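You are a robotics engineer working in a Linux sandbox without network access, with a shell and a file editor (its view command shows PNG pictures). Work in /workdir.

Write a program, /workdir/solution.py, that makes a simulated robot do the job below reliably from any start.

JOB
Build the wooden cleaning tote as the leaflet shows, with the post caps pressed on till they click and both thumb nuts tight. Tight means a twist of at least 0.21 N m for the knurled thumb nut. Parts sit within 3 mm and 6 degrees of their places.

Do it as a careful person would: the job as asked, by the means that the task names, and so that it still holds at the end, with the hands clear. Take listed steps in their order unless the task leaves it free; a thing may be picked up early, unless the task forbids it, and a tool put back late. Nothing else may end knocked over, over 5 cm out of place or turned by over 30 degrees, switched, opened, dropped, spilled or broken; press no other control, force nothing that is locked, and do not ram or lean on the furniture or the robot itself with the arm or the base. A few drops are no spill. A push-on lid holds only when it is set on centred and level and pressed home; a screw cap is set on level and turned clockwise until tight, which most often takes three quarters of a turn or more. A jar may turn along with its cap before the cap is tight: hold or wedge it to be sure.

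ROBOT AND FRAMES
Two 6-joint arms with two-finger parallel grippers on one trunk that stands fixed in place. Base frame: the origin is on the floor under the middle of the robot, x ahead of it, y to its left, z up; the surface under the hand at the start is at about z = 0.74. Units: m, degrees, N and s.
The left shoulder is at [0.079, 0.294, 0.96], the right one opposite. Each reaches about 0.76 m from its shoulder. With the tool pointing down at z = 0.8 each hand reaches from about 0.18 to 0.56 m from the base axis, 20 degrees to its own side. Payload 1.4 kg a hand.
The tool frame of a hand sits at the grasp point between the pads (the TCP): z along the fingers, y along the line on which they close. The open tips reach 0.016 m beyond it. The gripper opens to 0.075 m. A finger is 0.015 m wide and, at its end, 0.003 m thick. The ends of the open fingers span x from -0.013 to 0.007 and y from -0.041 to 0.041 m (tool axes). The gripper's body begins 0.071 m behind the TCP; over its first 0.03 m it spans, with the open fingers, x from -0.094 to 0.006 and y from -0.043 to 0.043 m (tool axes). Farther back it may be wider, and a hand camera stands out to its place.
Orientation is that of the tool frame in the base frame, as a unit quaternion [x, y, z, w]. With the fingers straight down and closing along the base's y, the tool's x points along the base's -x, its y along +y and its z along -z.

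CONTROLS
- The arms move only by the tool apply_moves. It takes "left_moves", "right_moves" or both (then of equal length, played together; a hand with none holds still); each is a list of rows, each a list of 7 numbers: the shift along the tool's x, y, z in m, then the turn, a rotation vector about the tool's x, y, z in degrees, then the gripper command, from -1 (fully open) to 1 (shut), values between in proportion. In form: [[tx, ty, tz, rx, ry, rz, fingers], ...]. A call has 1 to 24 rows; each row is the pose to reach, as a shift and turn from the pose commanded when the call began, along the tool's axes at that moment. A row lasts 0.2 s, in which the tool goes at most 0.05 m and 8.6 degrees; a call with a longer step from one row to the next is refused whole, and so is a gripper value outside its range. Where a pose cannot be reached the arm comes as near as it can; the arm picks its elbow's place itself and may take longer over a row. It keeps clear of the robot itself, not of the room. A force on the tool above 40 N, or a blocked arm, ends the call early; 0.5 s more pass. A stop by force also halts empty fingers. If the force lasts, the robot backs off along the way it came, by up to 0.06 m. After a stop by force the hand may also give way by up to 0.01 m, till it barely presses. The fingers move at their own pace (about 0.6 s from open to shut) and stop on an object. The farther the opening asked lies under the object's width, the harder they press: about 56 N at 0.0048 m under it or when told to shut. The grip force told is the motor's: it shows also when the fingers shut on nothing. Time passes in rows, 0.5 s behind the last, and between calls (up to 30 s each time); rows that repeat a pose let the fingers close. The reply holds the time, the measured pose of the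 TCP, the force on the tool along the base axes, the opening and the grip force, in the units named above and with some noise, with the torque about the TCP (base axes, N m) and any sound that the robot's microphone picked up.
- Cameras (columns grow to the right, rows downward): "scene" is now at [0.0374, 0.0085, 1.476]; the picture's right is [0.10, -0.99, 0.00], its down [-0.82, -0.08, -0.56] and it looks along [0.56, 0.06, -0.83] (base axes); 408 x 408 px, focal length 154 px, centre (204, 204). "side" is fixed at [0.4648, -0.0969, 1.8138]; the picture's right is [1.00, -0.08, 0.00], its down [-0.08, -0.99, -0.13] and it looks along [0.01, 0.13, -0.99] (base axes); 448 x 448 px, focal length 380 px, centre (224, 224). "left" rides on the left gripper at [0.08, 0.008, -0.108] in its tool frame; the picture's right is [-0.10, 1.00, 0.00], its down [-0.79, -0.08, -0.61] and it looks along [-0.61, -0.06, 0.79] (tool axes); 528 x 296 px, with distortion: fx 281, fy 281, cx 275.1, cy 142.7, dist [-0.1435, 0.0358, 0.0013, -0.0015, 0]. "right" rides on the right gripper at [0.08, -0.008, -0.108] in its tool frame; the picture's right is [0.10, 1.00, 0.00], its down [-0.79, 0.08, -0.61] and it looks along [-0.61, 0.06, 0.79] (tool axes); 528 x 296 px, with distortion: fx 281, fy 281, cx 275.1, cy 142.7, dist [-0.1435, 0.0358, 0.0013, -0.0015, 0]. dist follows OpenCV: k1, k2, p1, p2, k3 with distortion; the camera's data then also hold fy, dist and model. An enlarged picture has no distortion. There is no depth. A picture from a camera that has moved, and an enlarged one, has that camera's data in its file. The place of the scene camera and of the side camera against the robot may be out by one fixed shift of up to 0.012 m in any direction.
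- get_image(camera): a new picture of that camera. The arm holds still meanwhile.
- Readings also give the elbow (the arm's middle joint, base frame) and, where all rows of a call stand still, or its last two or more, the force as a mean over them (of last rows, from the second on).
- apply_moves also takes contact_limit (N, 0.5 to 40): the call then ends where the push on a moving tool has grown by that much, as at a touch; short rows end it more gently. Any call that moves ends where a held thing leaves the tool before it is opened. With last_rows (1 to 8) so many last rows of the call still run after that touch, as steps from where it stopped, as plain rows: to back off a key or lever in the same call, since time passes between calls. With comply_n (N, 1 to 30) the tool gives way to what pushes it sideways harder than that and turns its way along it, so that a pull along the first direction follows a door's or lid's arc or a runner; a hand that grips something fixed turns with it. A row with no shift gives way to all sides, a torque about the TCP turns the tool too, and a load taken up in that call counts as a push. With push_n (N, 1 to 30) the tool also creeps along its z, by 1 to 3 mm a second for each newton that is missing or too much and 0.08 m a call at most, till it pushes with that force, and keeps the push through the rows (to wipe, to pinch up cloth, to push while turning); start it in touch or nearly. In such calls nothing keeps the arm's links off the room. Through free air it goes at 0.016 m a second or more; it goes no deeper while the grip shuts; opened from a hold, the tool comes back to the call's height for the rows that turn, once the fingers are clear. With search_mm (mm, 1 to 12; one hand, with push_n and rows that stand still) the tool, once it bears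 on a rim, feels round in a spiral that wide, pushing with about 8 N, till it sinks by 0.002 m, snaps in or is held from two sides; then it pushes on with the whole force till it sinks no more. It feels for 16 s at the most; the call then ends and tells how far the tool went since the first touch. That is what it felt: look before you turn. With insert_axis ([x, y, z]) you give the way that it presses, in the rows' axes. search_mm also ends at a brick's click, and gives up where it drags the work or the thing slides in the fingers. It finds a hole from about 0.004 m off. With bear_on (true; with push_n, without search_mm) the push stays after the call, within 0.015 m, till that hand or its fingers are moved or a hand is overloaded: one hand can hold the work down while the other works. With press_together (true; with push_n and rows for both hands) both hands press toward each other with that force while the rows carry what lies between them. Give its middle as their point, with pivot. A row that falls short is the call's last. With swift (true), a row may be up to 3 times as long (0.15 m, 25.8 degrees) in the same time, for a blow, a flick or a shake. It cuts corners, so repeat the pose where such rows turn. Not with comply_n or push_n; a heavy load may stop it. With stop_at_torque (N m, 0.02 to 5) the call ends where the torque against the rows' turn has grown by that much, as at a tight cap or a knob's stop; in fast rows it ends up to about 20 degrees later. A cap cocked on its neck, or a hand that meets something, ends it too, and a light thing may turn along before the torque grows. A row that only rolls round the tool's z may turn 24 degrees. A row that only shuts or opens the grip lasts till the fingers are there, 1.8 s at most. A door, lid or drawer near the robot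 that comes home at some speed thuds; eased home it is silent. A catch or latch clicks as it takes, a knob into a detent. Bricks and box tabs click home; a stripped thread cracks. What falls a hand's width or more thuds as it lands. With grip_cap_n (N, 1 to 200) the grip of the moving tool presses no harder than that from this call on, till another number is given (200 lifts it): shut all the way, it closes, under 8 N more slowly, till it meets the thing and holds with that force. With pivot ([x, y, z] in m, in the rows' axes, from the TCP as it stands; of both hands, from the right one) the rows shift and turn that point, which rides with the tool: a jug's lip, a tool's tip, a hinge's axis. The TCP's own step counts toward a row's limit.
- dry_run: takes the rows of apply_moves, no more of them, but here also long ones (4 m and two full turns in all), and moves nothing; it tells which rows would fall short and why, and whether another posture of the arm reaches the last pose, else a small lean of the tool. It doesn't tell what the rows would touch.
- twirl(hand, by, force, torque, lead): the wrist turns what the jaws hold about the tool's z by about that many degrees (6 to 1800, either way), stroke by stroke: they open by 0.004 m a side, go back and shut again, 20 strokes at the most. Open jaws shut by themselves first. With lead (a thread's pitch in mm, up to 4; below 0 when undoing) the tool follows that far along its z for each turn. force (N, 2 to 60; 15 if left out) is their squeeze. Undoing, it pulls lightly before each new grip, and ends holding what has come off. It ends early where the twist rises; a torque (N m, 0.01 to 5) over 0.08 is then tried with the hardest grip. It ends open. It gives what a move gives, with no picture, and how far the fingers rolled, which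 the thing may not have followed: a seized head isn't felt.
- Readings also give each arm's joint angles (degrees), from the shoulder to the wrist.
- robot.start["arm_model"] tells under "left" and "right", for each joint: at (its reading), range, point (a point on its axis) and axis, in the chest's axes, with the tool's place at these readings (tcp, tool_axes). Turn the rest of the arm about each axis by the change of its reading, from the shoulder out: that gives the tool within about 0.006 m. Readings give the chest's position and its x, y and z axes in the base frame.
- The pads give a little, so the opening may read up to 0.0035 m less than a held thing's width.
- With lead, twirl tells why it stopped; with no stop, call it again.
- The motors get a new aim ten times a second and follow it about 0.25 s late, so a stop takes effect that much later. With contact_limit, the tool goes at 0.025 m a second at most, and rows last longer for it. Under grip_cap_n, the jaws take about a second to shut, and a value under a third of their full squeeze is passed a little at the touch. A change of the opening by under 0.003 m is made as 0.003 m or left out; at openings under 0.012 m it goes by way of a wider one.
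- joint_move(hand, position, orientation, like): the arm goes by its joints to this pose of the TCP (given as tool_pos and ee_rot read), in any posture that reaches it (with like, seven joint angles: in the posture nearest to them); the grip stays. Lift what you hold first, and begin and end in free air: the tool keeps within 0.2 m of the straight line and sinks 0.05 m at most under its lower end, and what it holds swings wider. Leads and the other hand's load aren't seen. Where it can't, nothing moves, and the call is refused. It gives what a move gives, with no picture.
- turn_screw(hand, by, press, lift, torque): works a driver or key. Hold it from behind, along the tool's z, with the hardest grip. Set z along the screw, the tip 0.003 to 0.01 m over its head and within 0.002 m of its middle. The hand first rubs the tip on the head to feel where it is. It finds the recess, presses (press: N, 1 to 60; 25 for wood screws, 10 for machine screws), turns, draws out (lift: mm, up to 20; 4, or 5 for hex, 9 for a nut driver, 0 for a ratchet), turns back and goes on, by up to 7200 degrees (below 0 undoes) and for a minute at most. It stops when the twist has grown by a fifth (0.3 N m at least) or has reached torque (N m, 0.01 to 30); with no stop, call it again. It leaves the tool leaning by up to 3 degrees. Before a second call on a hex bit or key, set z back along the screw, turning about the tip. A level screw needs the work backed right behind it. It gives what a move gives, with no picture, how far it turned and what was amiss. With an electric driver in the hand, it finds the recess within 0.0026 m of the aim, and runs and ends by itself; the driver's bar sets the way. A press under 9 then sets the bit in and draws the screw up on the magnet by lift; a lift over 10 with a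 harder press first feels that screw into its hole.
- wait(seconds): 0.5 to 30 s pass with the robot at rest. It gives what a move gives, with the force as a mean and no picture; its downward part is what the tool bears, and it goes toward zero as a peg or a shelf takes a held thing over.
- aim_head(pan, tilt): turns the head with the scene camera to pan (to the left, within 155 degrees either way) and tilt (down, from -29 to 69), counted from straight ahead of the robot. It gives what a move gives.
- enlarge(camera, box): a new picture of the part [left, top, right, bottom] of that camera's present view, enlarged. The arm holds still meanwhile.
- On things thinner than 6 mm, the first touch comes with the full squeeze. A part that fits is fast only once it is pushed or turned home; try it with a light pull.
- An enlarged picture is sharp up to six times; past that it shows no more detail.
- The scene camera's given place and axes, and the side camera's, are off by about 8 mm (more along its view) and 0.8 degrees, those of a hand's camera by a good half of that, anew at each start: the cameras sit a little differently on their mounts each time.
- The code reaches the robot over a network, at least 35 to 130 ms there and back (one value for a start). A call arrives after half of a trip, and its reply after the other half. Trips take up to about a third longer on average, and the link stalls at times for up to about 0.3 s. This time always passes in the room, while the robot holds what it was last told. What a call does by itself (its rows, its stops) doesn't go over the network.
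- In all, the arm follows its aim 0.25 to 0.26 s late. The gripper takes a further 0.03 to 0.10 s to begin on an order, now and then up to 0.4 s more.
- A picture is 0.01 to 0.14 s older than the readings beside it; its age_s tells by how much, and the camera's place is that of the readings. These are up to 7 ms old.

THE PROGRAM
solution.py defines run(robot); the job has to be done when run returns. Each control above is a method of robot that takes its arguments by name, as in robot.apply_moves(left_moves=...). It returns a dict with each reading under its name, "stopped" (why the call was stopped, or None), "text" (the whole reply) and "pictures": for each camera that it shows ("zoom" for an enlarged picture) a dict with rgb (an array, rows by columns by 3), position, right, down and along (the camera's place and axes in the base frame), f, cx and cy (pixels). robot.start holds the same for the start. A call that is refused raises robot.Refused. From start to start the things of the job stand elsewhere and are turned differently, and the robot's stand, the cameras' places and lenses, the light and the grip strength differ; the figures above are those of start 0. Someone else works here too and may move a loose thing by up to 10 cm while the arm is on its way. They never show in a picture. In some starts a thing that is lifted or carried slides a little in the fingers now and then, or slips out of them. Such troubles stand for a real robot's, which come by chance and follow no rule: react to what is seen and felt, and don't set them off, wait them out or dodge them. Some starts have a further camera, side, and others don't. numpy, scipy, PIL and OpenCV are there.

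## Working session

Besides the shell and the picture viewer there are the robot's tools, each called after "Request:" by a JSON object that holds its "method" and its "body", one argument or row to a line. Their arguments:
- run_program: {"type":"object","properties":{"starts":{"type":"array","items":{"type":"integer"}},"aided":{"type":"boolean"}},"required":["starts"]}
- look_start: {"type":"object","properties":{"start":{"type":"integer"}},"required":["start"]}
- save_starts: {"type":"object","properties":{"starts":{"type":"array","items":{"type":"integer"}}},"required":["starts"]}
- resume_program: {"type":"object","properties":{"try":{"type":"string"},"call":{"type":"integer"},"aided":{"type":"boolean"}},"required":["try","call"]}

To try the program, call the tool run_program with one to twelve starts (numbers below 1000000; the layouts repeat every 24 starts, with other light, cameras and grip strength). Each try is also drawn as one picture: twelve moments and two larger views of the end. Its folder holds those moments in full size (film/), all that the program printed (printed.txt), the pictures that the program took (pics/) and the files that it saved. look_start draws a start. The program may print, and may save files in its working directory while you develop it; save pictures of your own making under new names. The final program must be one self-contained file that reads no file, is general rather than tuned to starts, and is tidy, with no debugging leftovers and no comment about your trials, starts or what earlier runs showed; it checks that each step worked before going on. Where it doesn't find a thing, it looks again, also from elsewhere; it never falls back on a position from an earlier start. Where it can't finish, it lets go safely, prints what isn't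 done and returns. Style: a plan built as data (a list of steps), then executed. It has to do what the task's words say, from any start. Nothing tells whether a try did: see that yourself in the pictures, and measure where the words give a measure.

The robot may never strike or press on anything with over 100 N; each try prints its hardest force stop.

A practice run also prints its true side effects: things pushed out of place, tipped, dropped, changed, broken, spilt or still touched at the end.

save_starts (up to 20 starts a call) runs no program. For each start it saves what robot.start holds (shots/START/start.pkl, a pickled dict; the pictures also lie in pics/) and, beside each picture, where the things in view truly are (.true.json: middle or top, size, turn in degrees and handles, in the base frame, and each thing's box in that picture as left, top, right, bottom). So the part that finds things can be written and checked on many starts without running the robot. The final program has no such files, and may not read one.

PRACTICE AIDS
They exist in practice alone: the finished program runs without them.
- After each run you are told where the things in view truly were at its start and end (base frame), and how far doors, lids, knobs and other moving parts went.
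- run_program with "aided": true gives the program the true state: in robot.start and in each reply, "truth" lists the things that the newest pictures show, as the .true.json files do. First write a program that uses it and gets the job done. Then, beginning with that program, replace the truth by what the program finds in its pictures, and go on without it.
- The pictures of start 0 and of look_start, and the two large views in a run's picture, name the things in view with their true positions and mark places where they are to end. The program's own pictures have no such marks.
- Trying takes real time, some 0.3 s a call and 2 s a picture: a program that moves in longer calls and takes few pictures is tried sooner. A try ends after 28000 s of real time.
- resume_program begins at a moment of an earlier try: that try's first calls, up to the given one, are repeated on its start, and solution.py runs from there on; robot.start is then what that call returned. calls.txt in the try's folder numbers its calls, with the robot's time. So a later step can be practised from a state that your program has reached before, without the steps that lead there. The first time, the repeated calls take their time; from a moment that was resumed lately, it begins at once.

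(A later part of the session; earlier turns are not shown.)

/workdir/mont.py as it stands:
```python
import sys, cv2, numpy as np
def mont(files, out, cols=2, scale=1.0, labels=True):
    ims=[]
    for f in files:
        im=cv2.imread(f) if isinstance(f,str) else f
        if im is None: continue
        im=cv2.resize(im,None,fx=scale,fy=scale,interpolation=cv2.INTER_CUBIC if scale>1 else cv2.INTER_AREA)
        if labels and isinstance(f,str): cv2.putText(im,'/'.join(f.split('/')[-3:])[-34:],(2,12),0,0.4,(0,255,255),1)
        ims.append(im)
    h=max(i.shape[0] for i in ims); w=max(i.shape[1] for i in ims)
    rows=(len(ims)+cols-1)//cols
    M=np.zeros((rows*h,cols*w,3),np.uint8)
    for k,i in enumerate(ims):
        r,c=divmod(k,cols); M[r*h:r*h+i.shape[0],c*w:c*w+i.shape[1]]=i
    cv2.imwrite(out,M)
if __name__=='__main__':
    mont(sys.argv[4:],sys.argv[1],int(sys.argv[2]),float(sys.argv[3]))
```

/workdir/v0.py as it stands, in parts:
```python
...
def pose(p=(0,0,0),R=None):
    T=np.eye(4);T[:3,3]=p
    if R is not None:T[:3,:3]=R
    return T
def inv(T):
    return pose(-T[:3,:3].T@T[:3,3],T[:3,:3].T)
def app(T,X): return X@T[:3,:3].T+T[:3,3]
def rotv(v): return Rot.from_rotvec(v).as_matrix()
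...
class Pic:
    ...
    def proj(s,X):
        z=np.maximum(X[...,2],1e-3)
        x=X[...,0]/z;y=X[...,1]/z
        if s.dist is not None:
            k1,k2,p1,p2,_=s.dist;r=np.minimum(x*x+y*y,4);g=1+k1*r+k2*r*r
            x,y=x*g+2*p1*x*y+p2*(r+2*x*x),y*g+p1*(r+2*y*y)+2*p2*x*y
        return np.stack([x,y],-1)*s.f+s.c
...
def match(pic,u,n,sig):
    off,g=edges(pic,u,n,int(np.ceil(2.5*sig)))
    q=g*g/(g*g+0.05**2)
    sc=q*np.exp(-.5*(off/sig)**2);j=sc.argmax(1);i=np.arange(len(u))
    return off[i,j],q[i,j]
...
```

View /workdir/tmp/m.png

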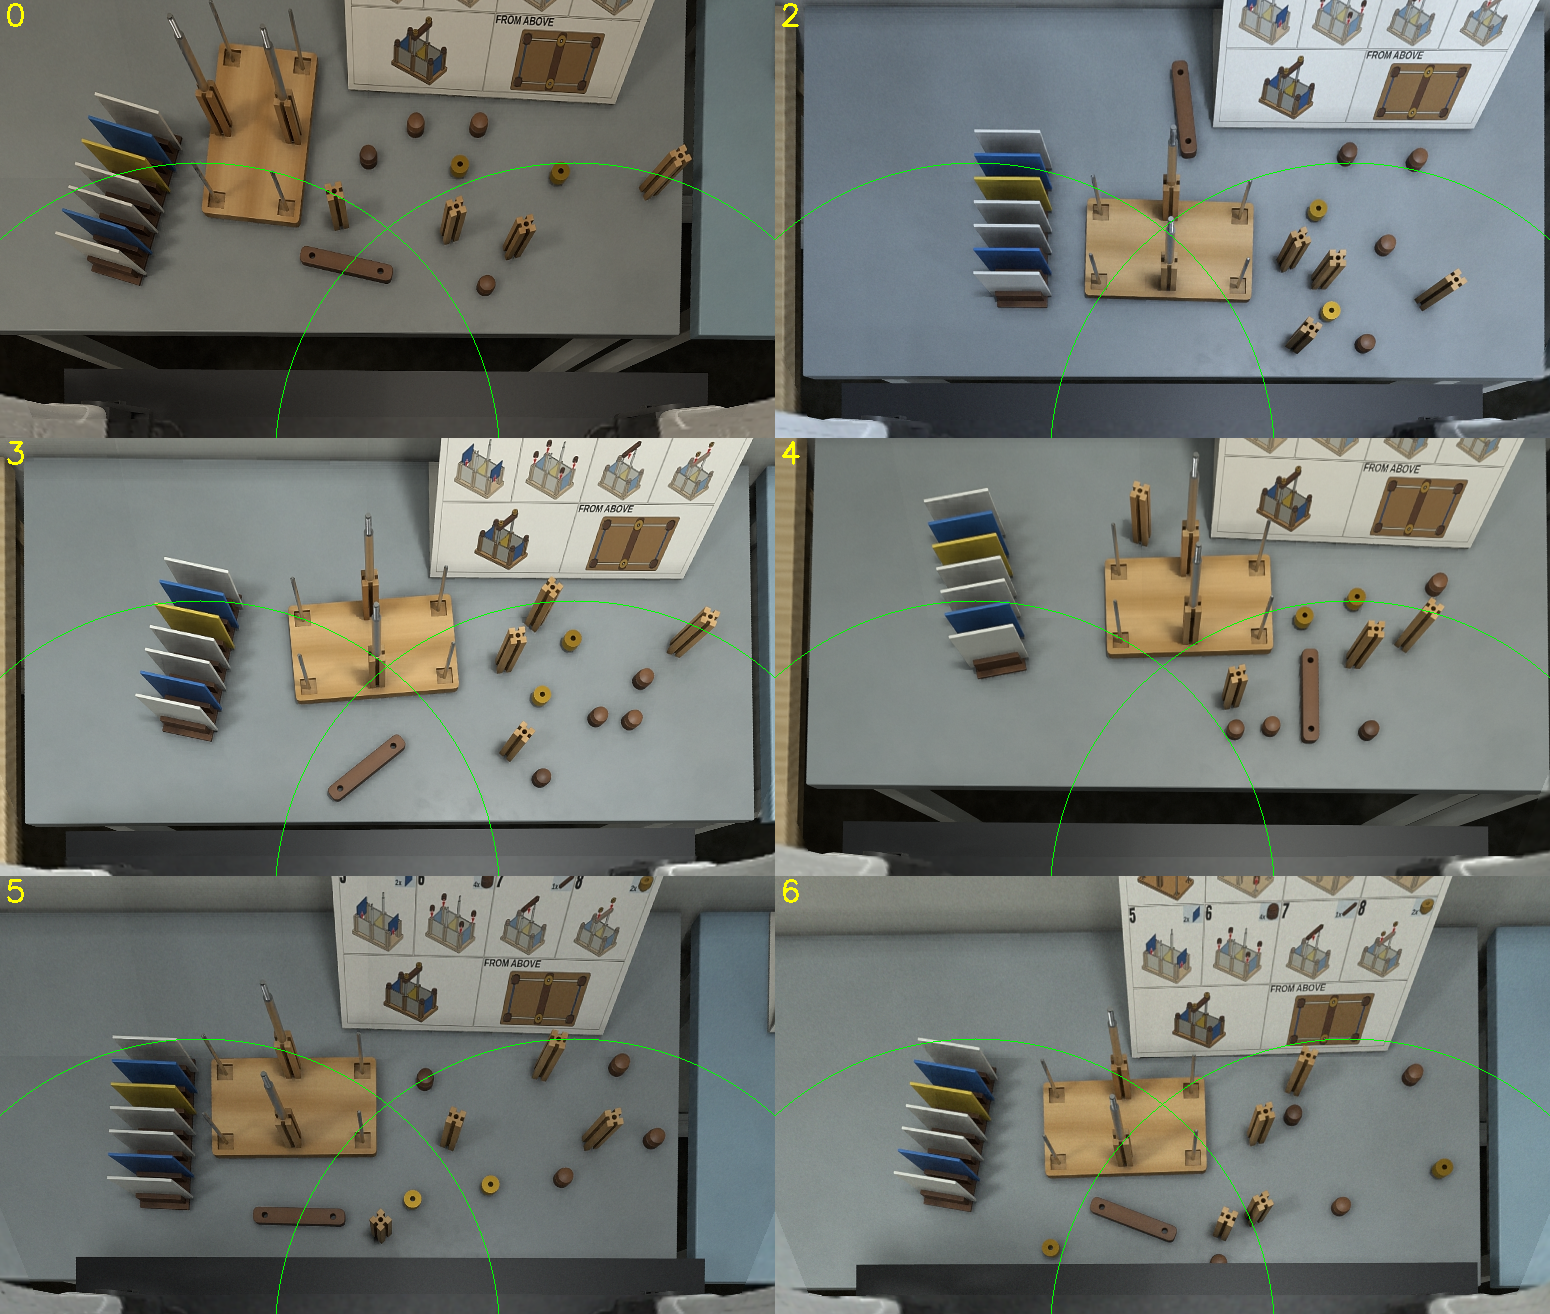

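View /workdir/tmp/m2.png

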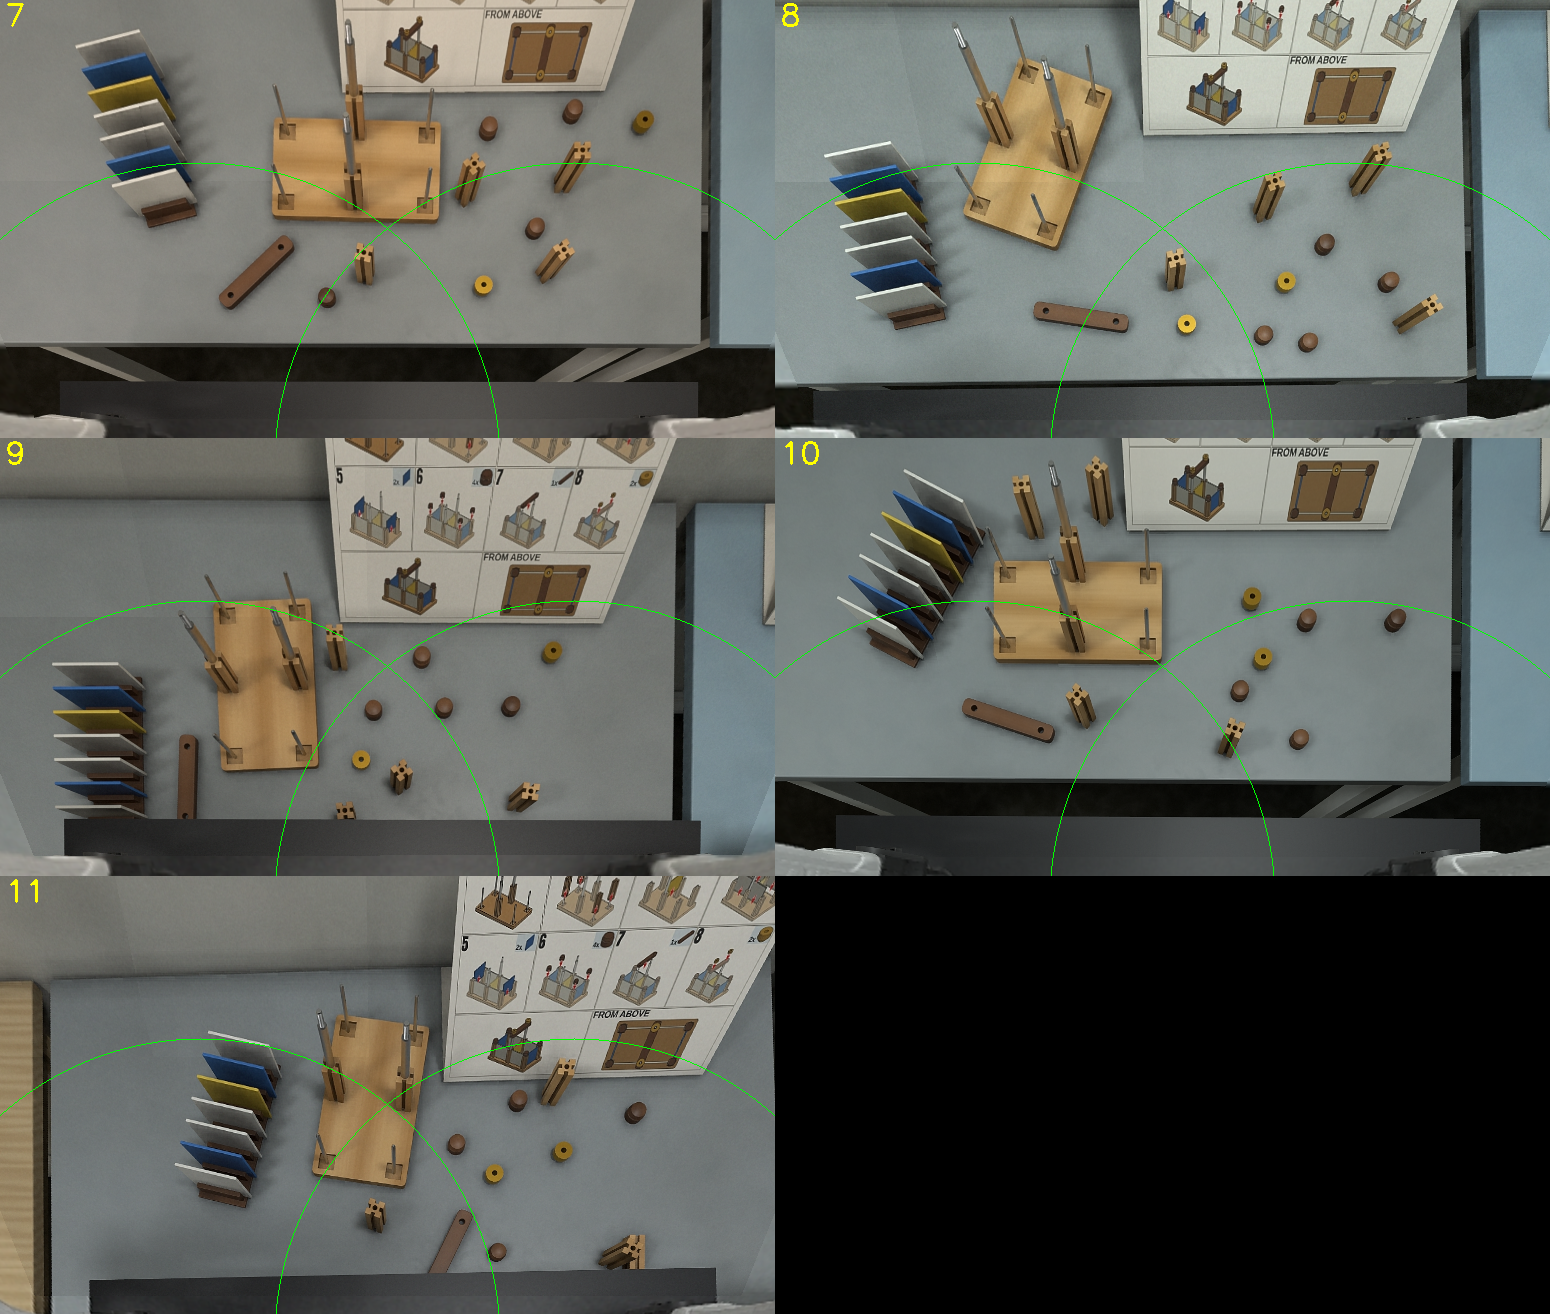

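```bash
cd /workdir && ls shots/9 shots/9/pics && python3 mont.py tmp/m.png 3 1.2 shots/9/pics/*side.png shots/11/pics/*side.png runs/007_start9/scene.png && cat a5.py && python3 - <<'E'
import pickle
L=pickle.load(open('runs/007_start9/log.pkl','rb'))
for e in L[:3]+L[9:14]:
    print(e['name'],{k:v for k,v in e['pic'].items() if k!='rgb'})
print(L[13]['read'])
E
```

```text
shots/9:
pics
start.pkl

shots/9/pics:
000_left.json
000_left.png
000_left.true.json
000_right.json
000_right.png
000_right.true.json
000_scene.json
000_scene.png
000_scene.true.json
000_side.json
000_side.png
000_side.true.json
from v0 import *
import pickle,glob
from mont import mont
from scipy.optimize import least_squares
np.set_printoptions(precision=2,suppress=True,linewidth=200)
def tw(x):return pose(x[:3],rotv(x[3:]))
cams=pickle.load(open('tmp/cams.pkl','rb'))
for c in cams:
    sg=1 if c['s']=='left' else -1
    al=np.array([-.609,-.0597*sg,.791]);al/=np.linalg.norm(al);rt=np.array([-.0975*sg,.9952,0]);rt-=al*(rt@al);rt/=np.linalg.norm(rt)
    c['M0']=pose([.08,.008*sg,-.1077],np.array([rt,np.cross(al,rt),al]).T)
c=cams[-2];p49=[p for p,g in c['pics'] if abs(g-.049)<.002 and p.dist is not None][0];pz=[p for p,g in c['pics'] if abs(g-.0239)<.002 and p.dist is None][0]
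obs=[(0,p49,.049,-1,(232.7,111.5)),(0,p49,.049,1,(328,103.5)),(0,pz,.0239,-1,(229,81.5)),(0,pz,.0239,1,(317.5,73.5)),
(1,p49,.049,-1,(208,146)),(1,p49,.049,1,(355,134)),(1,pz,.0239,-1,(191,144)),(1,pz,.0239,1,(361,130)),
(2,p49,.049,-1,(130,243)),(2,p49,.049,1,(445,230)),
(3,p49,.049,-1,(196,222)),(3,p49,.049,1,(372,211)),(3,pz,.0239,-1,(189,291)),(3,pz,.0239,1,(372,279)),
(4,p49,.049,-1,(138,224)),(5,pz,.0239,-1,(235,118)),(5,p49,.049,-1,(236,130))]
def f(x):
    M=c['M0']@tw(x[:6]);P=x[6:].reshape(-1,3);r=[]
    for k,p,g,s,u in obs: r+=list(p.proj(app(inv(M),np.array([P[k,0],s*(g/2+P[k,1]),P[k,2]])))-u)
    return np.r_[r,x[:3]/.004,x[3:6]/.006,P[[0,3,5],1]/1e-4,(P[0,2]-.016)/1e-3,(P[4,0]-P[2,0])/.003]
s=least_squares(f,np.r_[np.zeros(6),np.tile([0,.005,-.02],6)]);print(s.x[:3]*1000,np.degrees(s.x[3:6]),s.x[6:].reshape(-1,3)*1000,s.fun,sep='\n')
M=c['M0']@tw(s.x[:6])
def ray(u,M,pic=p49):
    x=cv2.undistortPoints(np.array([[u]],float),np.array([[281,0,pic.c[0]],[0,281,pic.c[1]],[0,0,1]]),pic.dist)[0,0];return M[:3,:3]@np.r_[x,1]
for nm,u,y in(('in1',(236,130),-.0245),('in2',(237.5,180),-.0245),('in3',(238,270),-.0245),('in3R',(342,235),.0245),('in3R',(335,180),.0245),('near2',(187,242),-.0245)):
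    r=ray(u,M);print(nm,(M[:3,3]+r*(y-M[1,3])/r[1])*1000)
pickle.dump(cams,open('tmp/cams.pkl','wb'))
scene {'position': array([3.0500e-02, 1.0000e-04, 1.4688e+00]), 'right': array([ 0.0014, -1.    ,  0.    ]), 'down': array([-0.874 , -0.0012, -0.4859]), 'along': array([ 4.859e-01,  7.000e-04, -8.740e-01]), 'f': 161.5, 'cx': 204.0, 'cy': 204.0, 'age_s': 0.035}
t00 {'position': array([3.0500e-02, 1.0000e-04, 1.4688e+00]), 'right': array([ 0.0014, -1.    ,  0.    ]), 'down': array([-0.874 , -0.0012, -0.4859]), 'along': array([ 4.859e-01,  7.000e-04, -8.740e-01]), 'f': 867.0, 'cx': 724.7, 'cy': 351.6, 'age_s': 0.029}
t01 {'position': array([3.0500e-02, 1.0000e-04, 1.4688e+00]), 'right': array([ 0.0014, -1.    ,  0.    ]), 'down': array([-0.874 , -0.0012, -0.4859]), 'along': array([ 4.859e-01,  7.000e-04, -8.740e-01]), 'f': 867.0, 'cx': 375.8, 'cy': 351.6, 'age_s': 0.033}
fl8 {'position': array([0.2498, 0.2684, 1.063 ]), 'right': array([ 0.0964,  0.9953, -0.0018]), 'down': array([ 0.7861, -0.075 ,  0.6135]), 'along': array([ 0.6104, -0.0606, -0.7898]), 'f': 281.0, 'cx': 275.1, 'cy': 142.7, 'fy': 281.0, 'dist': array([-0.1435,  0.0358,  0.0013, -0.0015,  0.    ]), 'model': 'radial', 'age_s': 0.024}
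fl8z {'position': array([0.2498, 0.2684, 1.063 ]), 'right': array([ 0.0964,  0.9953, -0.0018]), 'down': array([ 0.7862, -0.075 ,  0.6135]), 'along': array([ 0.6104, -0.0606, -0.7898]), 'f': 524.2, 'cx': 263.3, 'cy': 123.9, 'age_s': 0.037}
fl0 {'position': array([0.2498, 0.2685, 1.063 ]), 'right': array([ 0.0958,  0.9954, -0.0019]), 'down': array([ 0.7864, -0.0745,  0.6132]), 'along': array([ 0.6103, -0.0602, -0.79  ]), 'f': 281.0, 'cx': 275.1, 'cy': 142.7, 'fy': 281.0, 'dist': array([-0.1435,  0.0358,  0.0013, -0.0015,  0.    ]), 'model': 'radial', 'age_s': 0.029}
fl0z {'position': array([0.2498, 0.2685, 1.063 ]), 'right': array([ 0.0958,  0.9954, -0.0019]), 'down': array([ 0.7864, -0.0745,  0.6132]), 'along': array([ 0.6103, -0.0602, -0.79  ]), 'f': 524.2, 'cx': 263.3, 'cy': 123.9, 'age_s': 0.023}
fl-10 {'position': array([0.2498, 0.2681, 1.063 ]), 'right': array([ 0.0959,  0.9954, -0.0019]), 'down': array([ 0.7864, -0.0746,  0.6132]), 'along': array([ 0.6102, -0.0603, -0.79  ]), 'f': 281.0, 'cx': 275.1, 'cy': 142.7, 'fy': 281.0, 'dist': array([-0.1435,  0.0358,  0.0013, -0.0015,  0.    ]), 'model': 'radial', 'age_s': 0.024}
{'stopped': None, 't': 17.5, 'left_tool_pos': [0.3299, 0.2601, 0.9556], 'left_ee_rot': [-0.001, 1.0, -0.001, 0.001], 'left_ft_force': [-0.1, 0.2, -0.2], 'left_mean force': [-0.55, 0.27, -0.07], 'left_torque': [-0.03, 0.01, 0.01], 'left_finger_gap': 0.075, 'left_grip_force': 0.1, 'left_joint angles': [7.2, 9.8, 0.0, 99.5, 70.6, 90.0, 7.3], 'left_elbow': [0.1242, 0.292, 1.2199], 'right_tool_pos': [0.0795, -0.5154, 0.9781], 'right_ee_rot': [0.676, 0.737, 0.001, -0.001], 'right_ft_force': [0.1, -1.9, 0.1], 'right_mean force': [0.46, -1.36, 0.52], 'right_torque': [0.01, -0.01, -0.04], 'right_finger_gap': 0.075, 'right_grip_force': 0.1, 'right_joint angles':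 [-84.9, -2.4, 0.0, 107.4, 75.3, 90.0, 0.1], 'right_elbow': [0.061, -0.3089, 1.2243], "left joints allow a turn about the tool's z of": [130.0, -110.0], 'chest position': [-0.0, -0.0001, 0.9601], 'chest axes': [[1.0, 0.0, 0.0], [0.0, 1.0, 0.0], [0.0, 0.0, 1.0]], 'head pan, tilt': [0.1, 60.9]}
```

View /workdir/tmp/m.png

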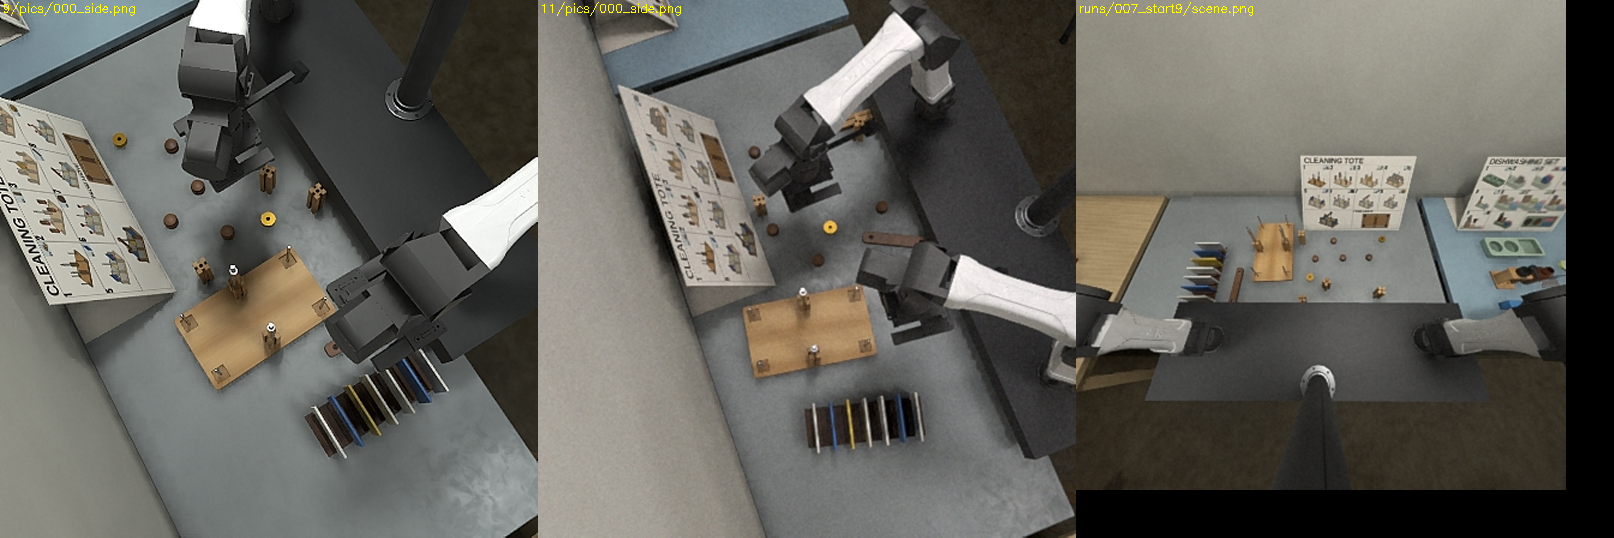

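```bash
cd /workdir && python3 - <<'E'
import pickle,cv2,numpy as np
from v0 import *
np.set_printoptions(precision=3,suppress=True)
def ray(p,u):
    d=p.T[:3,:3]@np.r_[(np.array(u)-p.c)/p.f,1];return p.T[:3,3],d
S=pickle.load(open('shots/11/start.pkl','rb'));side=Pic(S['pictures']['side'])
L=pickle.load(open('runs/007_start9/log.pkl','rb'));sc=Pic(L[0]['pic'])
for z in(0.84,0.86,0.88,0.89,0.9):
    out=[]
    for p,u in((side,(407.5,380.8)),(sc,(85,252.5)),(sc,(314,252.5)),(sc,(57,334))):
        o,d=ray(p,u);out.append(o+d*(z-o[2])/d[2])
    print(z,*out)
im=cv2.resize(side.rgb[280:448,330:448,::-1],None,fx=5,fy=5,interpolation=cv2.INTER_CUBIC)
im=(255*(im/255.)**.6).astype(np.uint8)
from mont import mont
a=[cv2.imread('runs/007_start2/%s.png'%n) for n in('fl8z','fl0z','fl-10','fr0z')]
mont([ (255*(x/255.)**.55).astype(np.uint8) for x in a],'tmp/m.png',2,1.5);cv2.imwrite('tmp/m2.png',im)
E
```

```text
0.84 [0.145 0.433 0.84 ] [0.166 0.452 0.84 ] [ 0.167 -0.421  0.84 ] [-0.08  0.45  0.84]
0.86 [0.151 0.43  0.86 ] [0.161 0.438 0.86 ] [ 0.163 -0.408  0.86 ] [-0.076  0.436  0.86 ]
0.88 [0.157 0.427 0.88 ] [0.157 0.423 0.88 ] [ 0.158 -0.394  0.88 ] [-0.073  0.422  0.88 ]
0.89 [0.16  0.425 0.89 ] [0.155 0.416 0.89 ] [ 0.156 -0.387  0.89 ] [-0.071  0.414  0.89 ]
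0.9 [0.162 0.423 0.9  ] [0.153 0.409 0.9  ] [ 0.154 -0.381  0.9  ] [-0.069  0.407  0.9  ]
```

View /workdir/tmp/m.png

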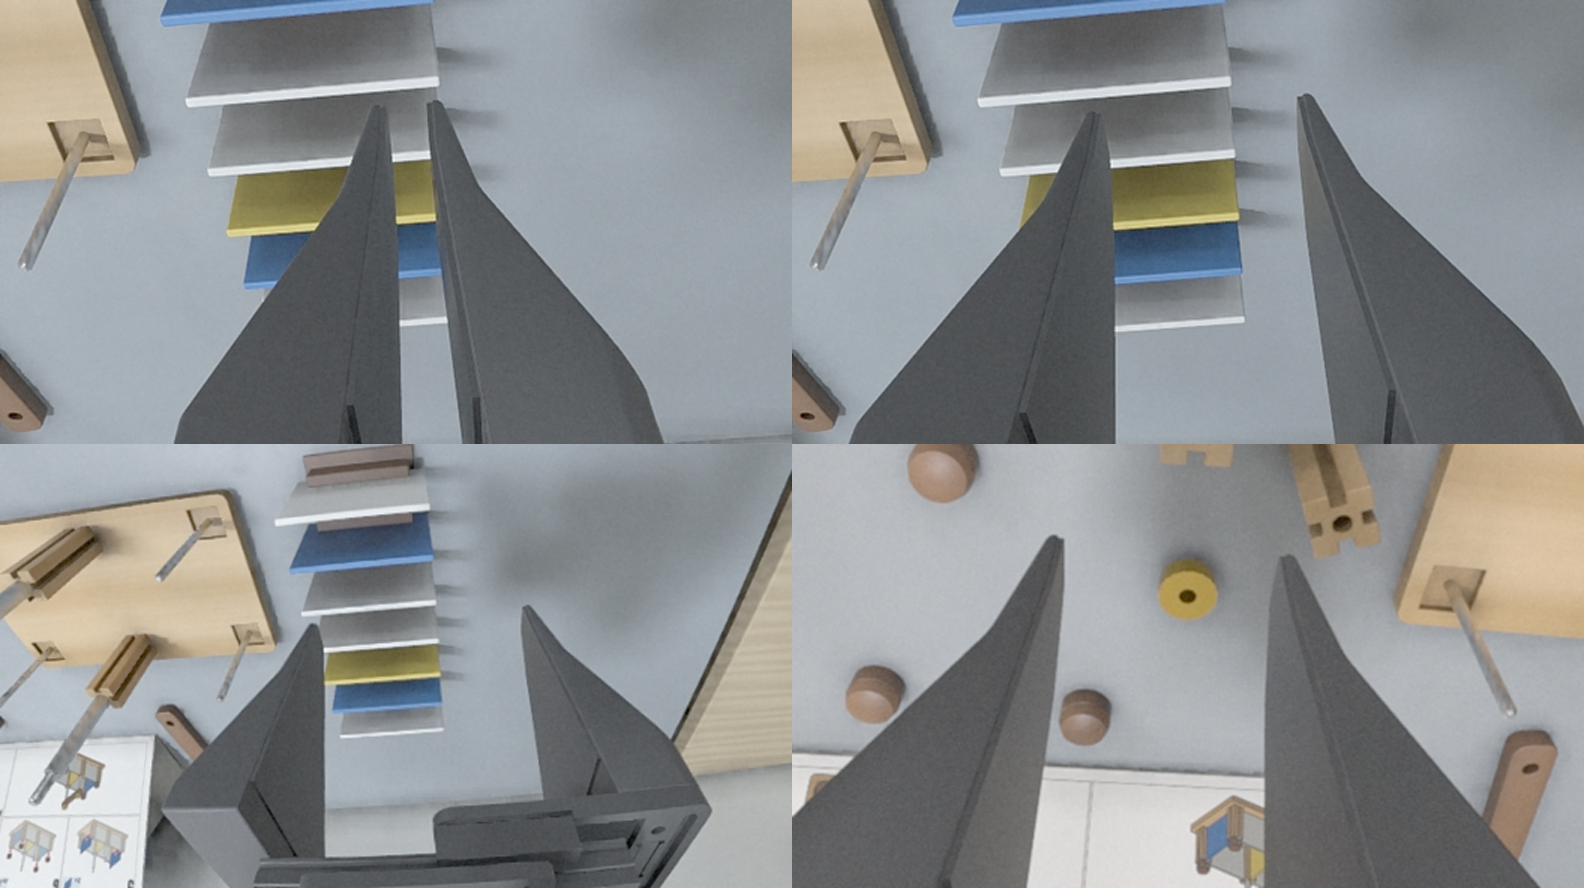

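```bash
cd /workdir && cat > a6.py <<'E'
from v0 import *
import pickle
from mont import mont
np.set_printoptions(precision=2,suppress=True,linewidth=200)
def tw(x):return pose(x[:3],rotv(x[3:]))
cams=pickle.load(open('tmp/cams.pkl','rb'))
V=np.array([(7,2,15.5),(7.7,7.4,-11.8),(15,17.5,-55),(16,18.4,-66),(-4.5,0,15),(-13,0,5),(-21,0,-8),(-33,0,-34),(-42,0,-44),(7,0,16),(7.7,0,-11.8),(18,0,-58)])*1e-3
V0=V.copy()
E=[(0,1,30),(1,2,40),(2,3,10),(4,5,8),(5,6,10),(6,7,14),(7,8,6),(0,9,2),(9,4,5)]
def pts(V,g):
    X=[];D=[]
    for s in(-1,1):
        W=V*[1,s,1]+[0,s*g/2,0]
        for a,b,n in E:
            t=(np.arange(n)+.5)/n;X.append(W[a]+t[:,None]*(W[b]-W[a]));D.append(np.tile((W[b]-W[a])/np.linalg.norm(W[b]-W[a]),(n,1)))
    return np.vstack(X),np.vstack(D)
def sil(p,u,n,side):
    pass
from scipy.optimize import least_squares
m=np.zeros((len(cams),6))
def uv(p,M,X): return p.proj(app(inv(M),X))
# coarse: dark-mask chamfer
for i,c in enumerate(cams):
    best=None;rng=np.random.default_rng(0);maps=[]
    for p,g in c['pics']:
        gr=np.log(p.lin.mean(2)+20);mag=np.hypot(cv2.Sobel(gr,-1,1,0),cv2.Sobel(gr,-1,0,1))/8
        dark=cv2.erode(p.lin.max(2),np.ones((5,5)))<60
        e=(mag>.05)&dark
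        maps.append(cv2.distanceTransform((~e).astype(np.uint8),cv2.DIST_L2,3))
    def cost(x):
        M=c['M0']@tw(x);r=[]
        for (p,g),dm in zip(c['pics'],maps):
            u=uv(p,M,pts(V,g)[0]).astype(np.float32)
            d=cv2.remap(dm,u[None,:,0],u[None,:,1],cv2.INTER_LINEAR,borderValue=0)[0];r.append(d*281/p.f)
        return np.r_[np.concatenate(r),x[:3]/.002,x[3:]/.004]
    from scipy.optimize import minimize
    x=np.zeros(6);sg=np.array([.004]*3+[.004]*3)
    for it in range(7):
        S=x+rng.normal(size=(40,6))*sg;S[0]=x;cs=[np.minimum(np.abs(cost(s)),12*.75**it).sum() for s in S];x=S[np.argsort(cs)[:4]].mean(0);sg=sg*.65
    m[i]=x
for it,sig in enumerate((4,4,3,3,2,2,1.5,1.5,1,1,1,1)):
    nv=V.size;N=nv+m.size;H=np.zeros((N,N));b=np.zeros(N);sc=[]
    for i,c in enumerate(cams):
        M=c['M0']@tw(m[i]);s=[]
        for p,g in c['pics']:
            X,D=pts(V,g);u=uv(p,M,X);t=uv(p,M,X+1e-4*D)-u;t/=np.linalg.norm(t,axis=1)[:,None];n=np.c_[-t[:,1],t[:,0]]
            ok=(u>3).all(1)&(u[:,0]<p.w-4)&(u[:,1]<p.h-4)
            if g<.012: ok&=np.abs(X[:,1])>g/2+1e-3
            r,q=match(p,u,n,sig);w=ok*q/(1+(r/(.6*sig))**2)**2
            J=np.zeros((len(u),nv+6))
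            for k in range(nv):
                V2=V.copy();V2.flat[k]+=1e-6;J[:,k]=((uv(p,M,pts(V2,g)[0])-u)*n).sum(1)/1e-6
            for k in range(6):
                J[:,nv+k]=((uv(p,c['M0']@tw(m[i]+np.eye(6)[k]*1e-6),X)-u)*n).sum(1)/1e-6
            ix=np.r_[np.arange(nv),nv+6*i+np.arange(6)];H[np.ix_(ix,ix)]+=J.T@(J*w[:,None]);b[ix]+=J.T@(w*r);s.append((q*np.exp(-.5*(r/.7)**2))[ok].mean())
        sc.append(np.mean(s))
    sv=np.full(V.shape,.002);sv[4:,1]=1e-5
    pr=np.r_[sv.ravel(),np.tile([.003]*3+[.005]*3,len(cams))]**-2
    d=np.linalg.solve(H+np.diag(pr),b-pr*np.r_[(V-V0).ravel(),m.ravel()]);V+=d[:nv].reshape(-1,3);m+=d[nv:].reshape(-1,6)
print(np.array(sc));print(V*1e3);print(np.c_[m[:,:3]*1e3,np.degrees(m[:,3:])]);print('mean',m.mean(0)*1e3,'sd',m.std(0)*1e3)
pickle.dump((V,m),open('tmp/fing.pkl','wb'))
ims=[]
for i in(2,9):
    c=cams[i]
    for p,g in c['pics'][-2:]:
        im=cv2.resize((255*(p.rgb[:,:,::-1]/255.)**.6).astype(np.uint8),None,fx=1.5,fy=1.5,interpolation=cv2.INTER_CUBIC)
        for u in (uv(p,c['M0']@tw(m[i]),pts(V,g)[0])+.5)*1.5: cv2.circle(im,tuple(u.astype(int)),1,(0,255,0),-1)
        ims.append(im)
mont(ims,'tmp/m.png',2)
print([[(round(g,4),p.f) for p,g in c['pics']] for c in cams[:1]],[ (c['d'],c['s']) for c in cams[::4]])
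E
time python3 a6.py
```

```text
[0.86 0.85 0.83 0.87 0.85 0.86 0.83 0.86 0.82 0.87 0.83 0.84 0.84 0.85 0.83 0.8  0.83 0.83 0.82 0.82 0.86 0.86 0.84 0.83]
[[  6.83   2.7   16.09]
 [  7.04   7.66 -12.15]
 [  7.07  22.42 -47.49]
 [ 16.58  18.05 -65.62]
 [ -3.66   0.    15.16]
 [-15.27   0.01   2.69]
 [-21.49   0.01  -7.4 ]
 [-35.22   0.   -32.73]
 [-44.9   -0.   -40.37]
 [  6.63   0.    14.91]
 [  7.7    0.   -11.8 ]
 [ 18.     0.   -58.  ]]
[[ -1.02  -2.41   5.44   0.1    0.01   0.19]
 [ -0.03   0.31  -5.86   0.45   0.36   0.06]
 [ -4.44  -1.05  -6.64   0.28   0.07   0.15]
 [ -5.13  -0.81  -0.63  -0.28   0.17  -0.06]
 [  1.73  -2.8    4.27  -0.28   0.     0.16]
 [  2.51  -1.36   3.97   0.25   0.01   0.26]
 [ -3.17  -1.2   -9.42   0.01   0.04  -0.02]
 [  3.55  -3.3    3.92  -0.37  -0.1    0.04]
 [ -0.56  -0.53  -4.04  -0.19   0.31  -0.24]
 [ -0.3   -4.55  -3.44   0.17   0.03  -0.46]
 [  1.1   -1.63   6.3   -0.32   0.25  -0.29]
 [ -0.21   2.29  -4.74  -0.22   0.48   0.24]
 [ -0.37  -0.8    2.41  -0.25   0.     0.38]
 [  5.2    3.1   -3.52   0.27  -0.16  -0.24]
 [  1.09   0.55  -1.58   0.25   0.07   0.06]
 [ -3.22   5.18   3.94  -0.27  -0.4   -0.12]
 [ -1.22  -1.18  -9.12  -0.19  -0.28  -0.04]
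 [  1.01  -1.52  -0.68   0.18  -0.45   0.15]
 [ -3.88   0.51  -2.16   0.35  -0.45   0.01]
 [ -2.21  -0.23  -5.98   0.06  -0.02   0.1 ]
 [  5.12   1.72   5.69  -0.33   0.12  -0.32]
 [ -3.29  -4.12  -6.11   0.13  -0.23   0.05]
 [ -3.68   2.17  -0.6    0.41   0.06  -0.04]
 [ -2.75  -1.55 -11.2   -0.12  -0.13   0.32]]
mean [-0.59 -0.55 -1.66  0.07 -0.2   0.25] sd [2.83 2.23 5.11 4.56 4.09 3.6 ]
[[(0.0084, 281.0), (0.0084, 524.2), (0.0374, 281.0), (0.0374, 524.2), (0.075, 281.0)]] [('runs/007_start0', 'left'), ('runs/007_start11', 'left'), ('runs/007_start3', 'left'), ('runs/007_start5', 'left'), ('runs/007_start7', 'left'), ('runs/007_start9', 'left')]
real	0m43.679s
user	0m42.970s
sys	0m0.807s
```

View /workdir/tmp/m.png

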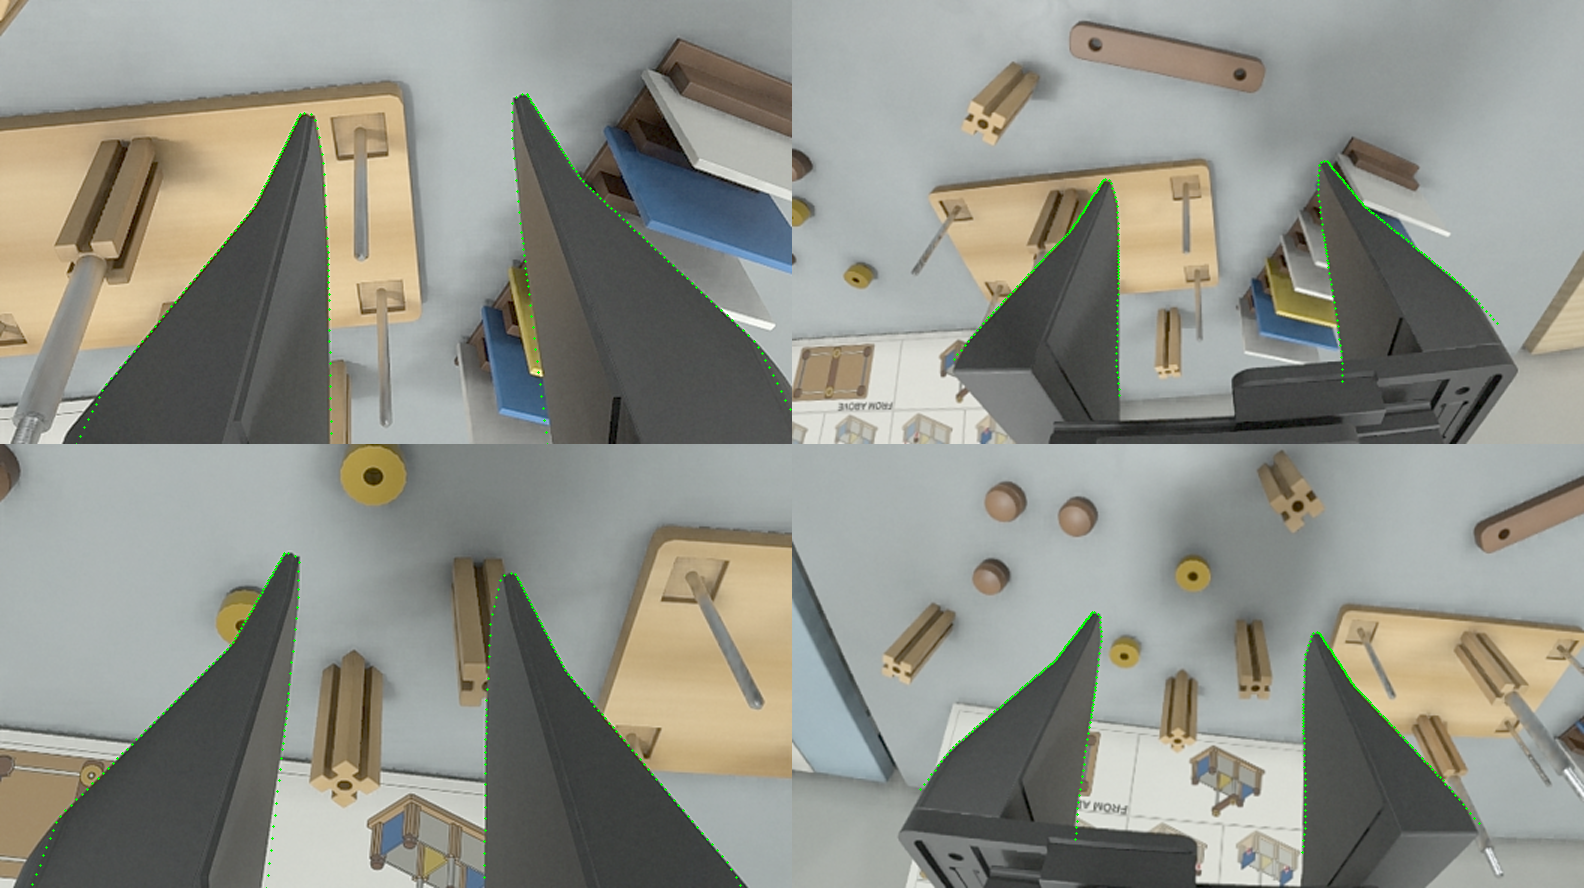

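```bash
cd /workdir && cat > a7.py <<'E'
from v0 import *
import pickle
from mont import mont
np.set_printoptions(precision=2,suppress=True,linewidth=200)
def tw(x):return pose(x[:3],rotv(x[3:]))
cams=pickle.load(open('tmp/cams.pkl','rb'));_,m=pickle.load(open('tmp/fing.pkl','rb'))
V=np.array([(6.8,2.7,16),(7,7.6,-12),(7,21,-45),(-4.5,0,15),(-15,0,2.7),(-21.5,0,-7.4),(-33,0,-28),(6.8,0,16),(7,1.2,-12),(7,1.2,-40)])*1e-3
V=np.array([V,V]);V0=V.copy()
E=[(0,1,30),(1,2,40),(3,4,12),(4,5,10),(5,6,24),(0,7,2),(7,3,5)]
def pts(V,g):
    X=[];D=[]
    for s,v in zip((-1,1),V):
        W=v*[1,s,1]+[0,s*g/2,0]
        for a,b,n in E:
            t=(np.arange(n)+.5)/n;X.append(W[a]+t[:,None]*(W[b]-W[a]));D.append(np.tile((W[b]-W[a])/np.linalg.norm(W[b]-W[a]),(n,1)))
    return np.vstack(X),np.vstack(D)
def uv(p,M,X): return p.proj(app(inv(M),X))
for it,sig in enumerate((4,4,4,4,3,3,3,2,2,2,1.5,1.5,1,1)):
    nv=V.size;N=nv+m.size;H=np.zeros((N,N));b=np.zeros(N);sc=[];RES=[]
    for i,c in enumerate(cams):
        M=c['M0']@tw(m[i]);s=[]
        for p,g in c['pics']:
            X,D=pts(V,g);u=uv(p,M,X);t=uv(p,M,X+1e-4*D)-u;t/=np.linalg.norm(t,axis=1)[:,None];n=np.c_[-t[:,1],t[:,0]]
            ok=(u>3).all(1)&(u[:,0]<p.w-4)&(u[:,1]<p.h-4)
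            r,q=match(p,u,n,sig);w=ok*q/(1+(r/(.9*sig))**2)**2
            Jx=np.stack([((uv(p,M,X+e*1e-6)-u)*n).sum(1)/1e-6 for e in np.eye(3)],1)
            J=np.zeros((len(u),nv+6))
            if i==0 and p is c['pics'][0][0]:
                DX=[]
                for k in range(nv):
                    V2=V.copy();V2.flat[k]+=1e-6;DX.append((pts(V2,g)[0]-X)/1e-6)
                DX=np.array(DX)
            J[:,:nv]=(DX*Jx).sum(2).T
            for k in range(6):
                J[:,nv+k]=((uv(p,c['M0']@tw(m[i]+np.eye(6)[k]*1e-6),X)-u)*n).sum(1)/1e-6
            ix=np.r_[np.arange(nv),nv+6*i+np.arange(6)];H[np.ix_(ix,ix)]+=J.T@(J*w[:,None]);b[ix]+=J.T@(w*r);s.append((q*np.exp(-.5*(r/.7)**2))[ok].mean())
            RES.append((c['s'],round(g,2),p.f>300,np.where(ok&(q>.6),r,np.nan)))
        sc.append(np.mean(s))
    sv=np.full(V.shape,.002);sv[:,3:,1]=1e-3;sv[:,7,1]=2e-4
    pr=np.r_[sv.ravel(),np.tile([.0025,.0025,.005]+[.005]*3,len(cams))]**-2
    d=np.linalg.solve(H+np.diag(pr),b-pr*np.r_[(V-V0).ravel(),m.ravel()]);V+=d[:nv].reshape(V.shape);m+=d[nv:].reshape(-1,6)
print(np.array(sc));print(np.c_[V[0],V[1]]*1e3);print('mean',m.mean(0)*1e3,'sd',m.std(0)*1e3)
print([c['s'][0] for c in cams]);print(m[::2].mean(0)*1e3,m[1::2].mean(0)*1e3)
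for key in sorted({r[:3] for r in RES}):
    R=np.array([r[3] for r in RES if r[:3]==key])
    if len(R)>5: print(key,np.nanmedian(R,0)[4::12])
pickle.dump((V,m),open('tmp/fing2.pkl','wb'))
E
time python3 a7.py 2>&1 | grep -v Warn
```

```text
[0.93 0.95 0.93 0.93 0.92 0.91 0.94 0.95 0.91 0.93 0.9  0.95 0.93 0.96 0.92 0.88 0.94 0.93 0.92 0.92 0.92 0.88 0.93 0.88]
[[  7.02   2.67  15.56   6.97   2.75  15.65]
 [  7.24   7.65 -12.71   7.26   7.69 -12.71]
 [  7.31  21.1  -44.95   7.31  21.12 -44.93]
 [ -3.32  -0.07  14.42  -3.24  -0.02  14.42]
 [-15.96   0.01   1.22 -15.85   0.08   1.48]
 [-22.72   0.45  -6.15 -22.73   0.52  -6.11]
 [-37.97   1.47 -23.21 -38.03   1.54 -23.1 ]
 [  6.9   -0.01  14.31   6.82   0.06  14.46]
 [  7.     1.2  -12.     7.     1.2  -12.  ]
 [  7.     1.2  -40.     7.     1.2  -40.  ]]
mean [-0.57 -0.39 -2.21  0.1  -0.16  0.45] sd [2.79 2.23 5.15 4.58 4.47 3.56]
['l', 'r', 'l', 'r', 'l', 'r', 'l', 'r', 'l', 'r', 'l', 'r', 'l', 'r', 'l', 'r', 'l', 'r', 'l', 'r', 'l', 'r', 'l', 'r']
[-0.78 -0.39 -1.34 -0.11  0.46  0.46] [-0.35 -0.39 -3.08  0.31 -0.78  0.44]
('left', 0.01, False) [ 0.07 -0.03 -0.05 -0.09 -0.11 -0.09  0.25  0.07  0.21  0.03  0.42  0.08  0.13  0.19  0.2   0.12  0.29 -0.1   0.01  0.03  0.55]
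('left', 0.01, True) [ 0.15  0.07  0.01 -0.   -0.04 -0.01 -0.03 -0.08 -0.07 -0.09  0.29 -0.22 -0.15  0.1  -0.   -0.1   0.5  -0.04 -0.01 -0.07  0.83]
('left', 0.04, False) [ 0.01 -0.03  0.02 -0.01 -0.01 -0.08  0.11  0.09  0.07  0.13  0.34  0.08  0.15  0.15  0.1   0.09 -0.06  0.02  0.03 -0.07 -0.37]
('left', 0.04, True) [ 0.19  0.01  0.02  0.12  0.08  0.1  -0.11 -0.08 -0.14 -0.14  0.05 -0.09 -0.03  0.01 -0.05 -0.08 -0.24  0.09  0.01 -0.12 -0.15]
('left', 0.07, False) [ 0.08 -0.01 -0.03 -0.01 -0.04 -0.1  -0.15 -0.02  0.06  0.    0.08 -0.05  0.04  0.01  0.04  0.07  0.12  0.05 -0.05 -0.    0.07]
('right', 0.01, False) [ 0.08  0.03  0.02 -0.04 -0.06 -0.06  0.03  0.35  0.11  0.03  0.3   0.15  0.17  0.12  0.15  0.15 -0.05 -0.15 -0.08 -0.02 -0.13]
('right', 0.01, True) [ 0.11  0.12  0.15 -0.02  0.05  0.08 -0.35 -0.09  0.05  0.06  0.11 -0.04 -0.04 -0.05 -0.02 -0.05 -0.21 -0.01 -0.03 -0.01 -0.11]
('right', 0.04, False) [-0.02 -0.07 -0.08 -0.08 -0.15 -0.07  0.26  0.29 -0.04  0.1   0.17  0.08  0.17  0.14  0.08  0.13 -0.02  0.02 -0.02  0.03 -0.04]
('right', 0.04, True) [ 0.1  -0.06 -0.02 -0.    0.02  0.02 -0.02 -0.04 -0.11  0.01 -0.1  -0.11  0.05 -0.1  -0.14 -0.08  0.01  0.03  0.13  0.04  0.07]
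('right', 0.07, False) [ 0.09  0.04 -0.   -0.01  0.   -0.08  0.06  0.05  0.06  0.13  0.07 -0.09  0.12 -0.01 -0.06 -0.04 -0.02 -0.04 -0.06 -0.08  0.04]
real	0m8.380s
user	0m14.993s
sys	0m0.514s
```

```bash
cd /workdir && ls runs/005_start1/*.png runs/006_start1/*.png | xargs -n1 basename | tr '\n' ' ' && python3 - <<'E'
import cv2,numpy as np,glob
from mont import mont
f=sorted(glob.glob('runs/005_start1/r*z.png'))[:3]+sorted(glob.glob('runs/006_start1/rack*.png'))[:6]
mont([(255*(cv2.imread(x)/255.)**.7).astype(np.uint8) for x in f],'tmp/m.png',3,1.0);print(f)
E
```

```text
film.png l00.png l00z.png l01.png l02.png l03.png l03z.png l04.png l05.png l06.png l06z.png l07.png l08.png l09.png l09z.png l10.png l11.png l12.png l12z.png l13.png l14.png l15.png l15z.png l16.png l17.png l18.png l18z.png l19.png l20.png l21.png l21z.png l22.png l23.png l24.png l24z.png l25.png r0.png r1.png r1z.png r2.png r2z.png r3.png r3z.png s_base.png s_base_l.png s_base_m.png s_base_r.png s_hand0.png s_hand1.png s_hand2.png side_hand0.png side_hand2.png b0.png b1.png b2.png b3.png b3s.png film.png fl-100.png fl-100z.png fl-30.png fl-30z.png fl36.png fl36z.png fl90.png fl90z.png fr-100.png fr-100z.png fr-30.png fr-30z.png fr36.png fr36z.png fr90.png fr90z.png rack0.png rack0z.png rack1.png rack1z.png rack2.png rack3.png rack4.png rack5.png rack6.png rack6z.png side1.png side1l.png side2.png side2l.png ['runs/005_start1/r1z.png', 'runs/005_start1/r2z.png', 'runs/005_start1/r3z.png', 'runs/006_start1/rack0.png', 'runs/006_start1/rack0z.png', 'runs/006_start1/rack1.png', 'runs/006_start1/rack1z.png', 'runs/006_start1/rack2.png', 'runs/006_start1/rack3.png']
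```

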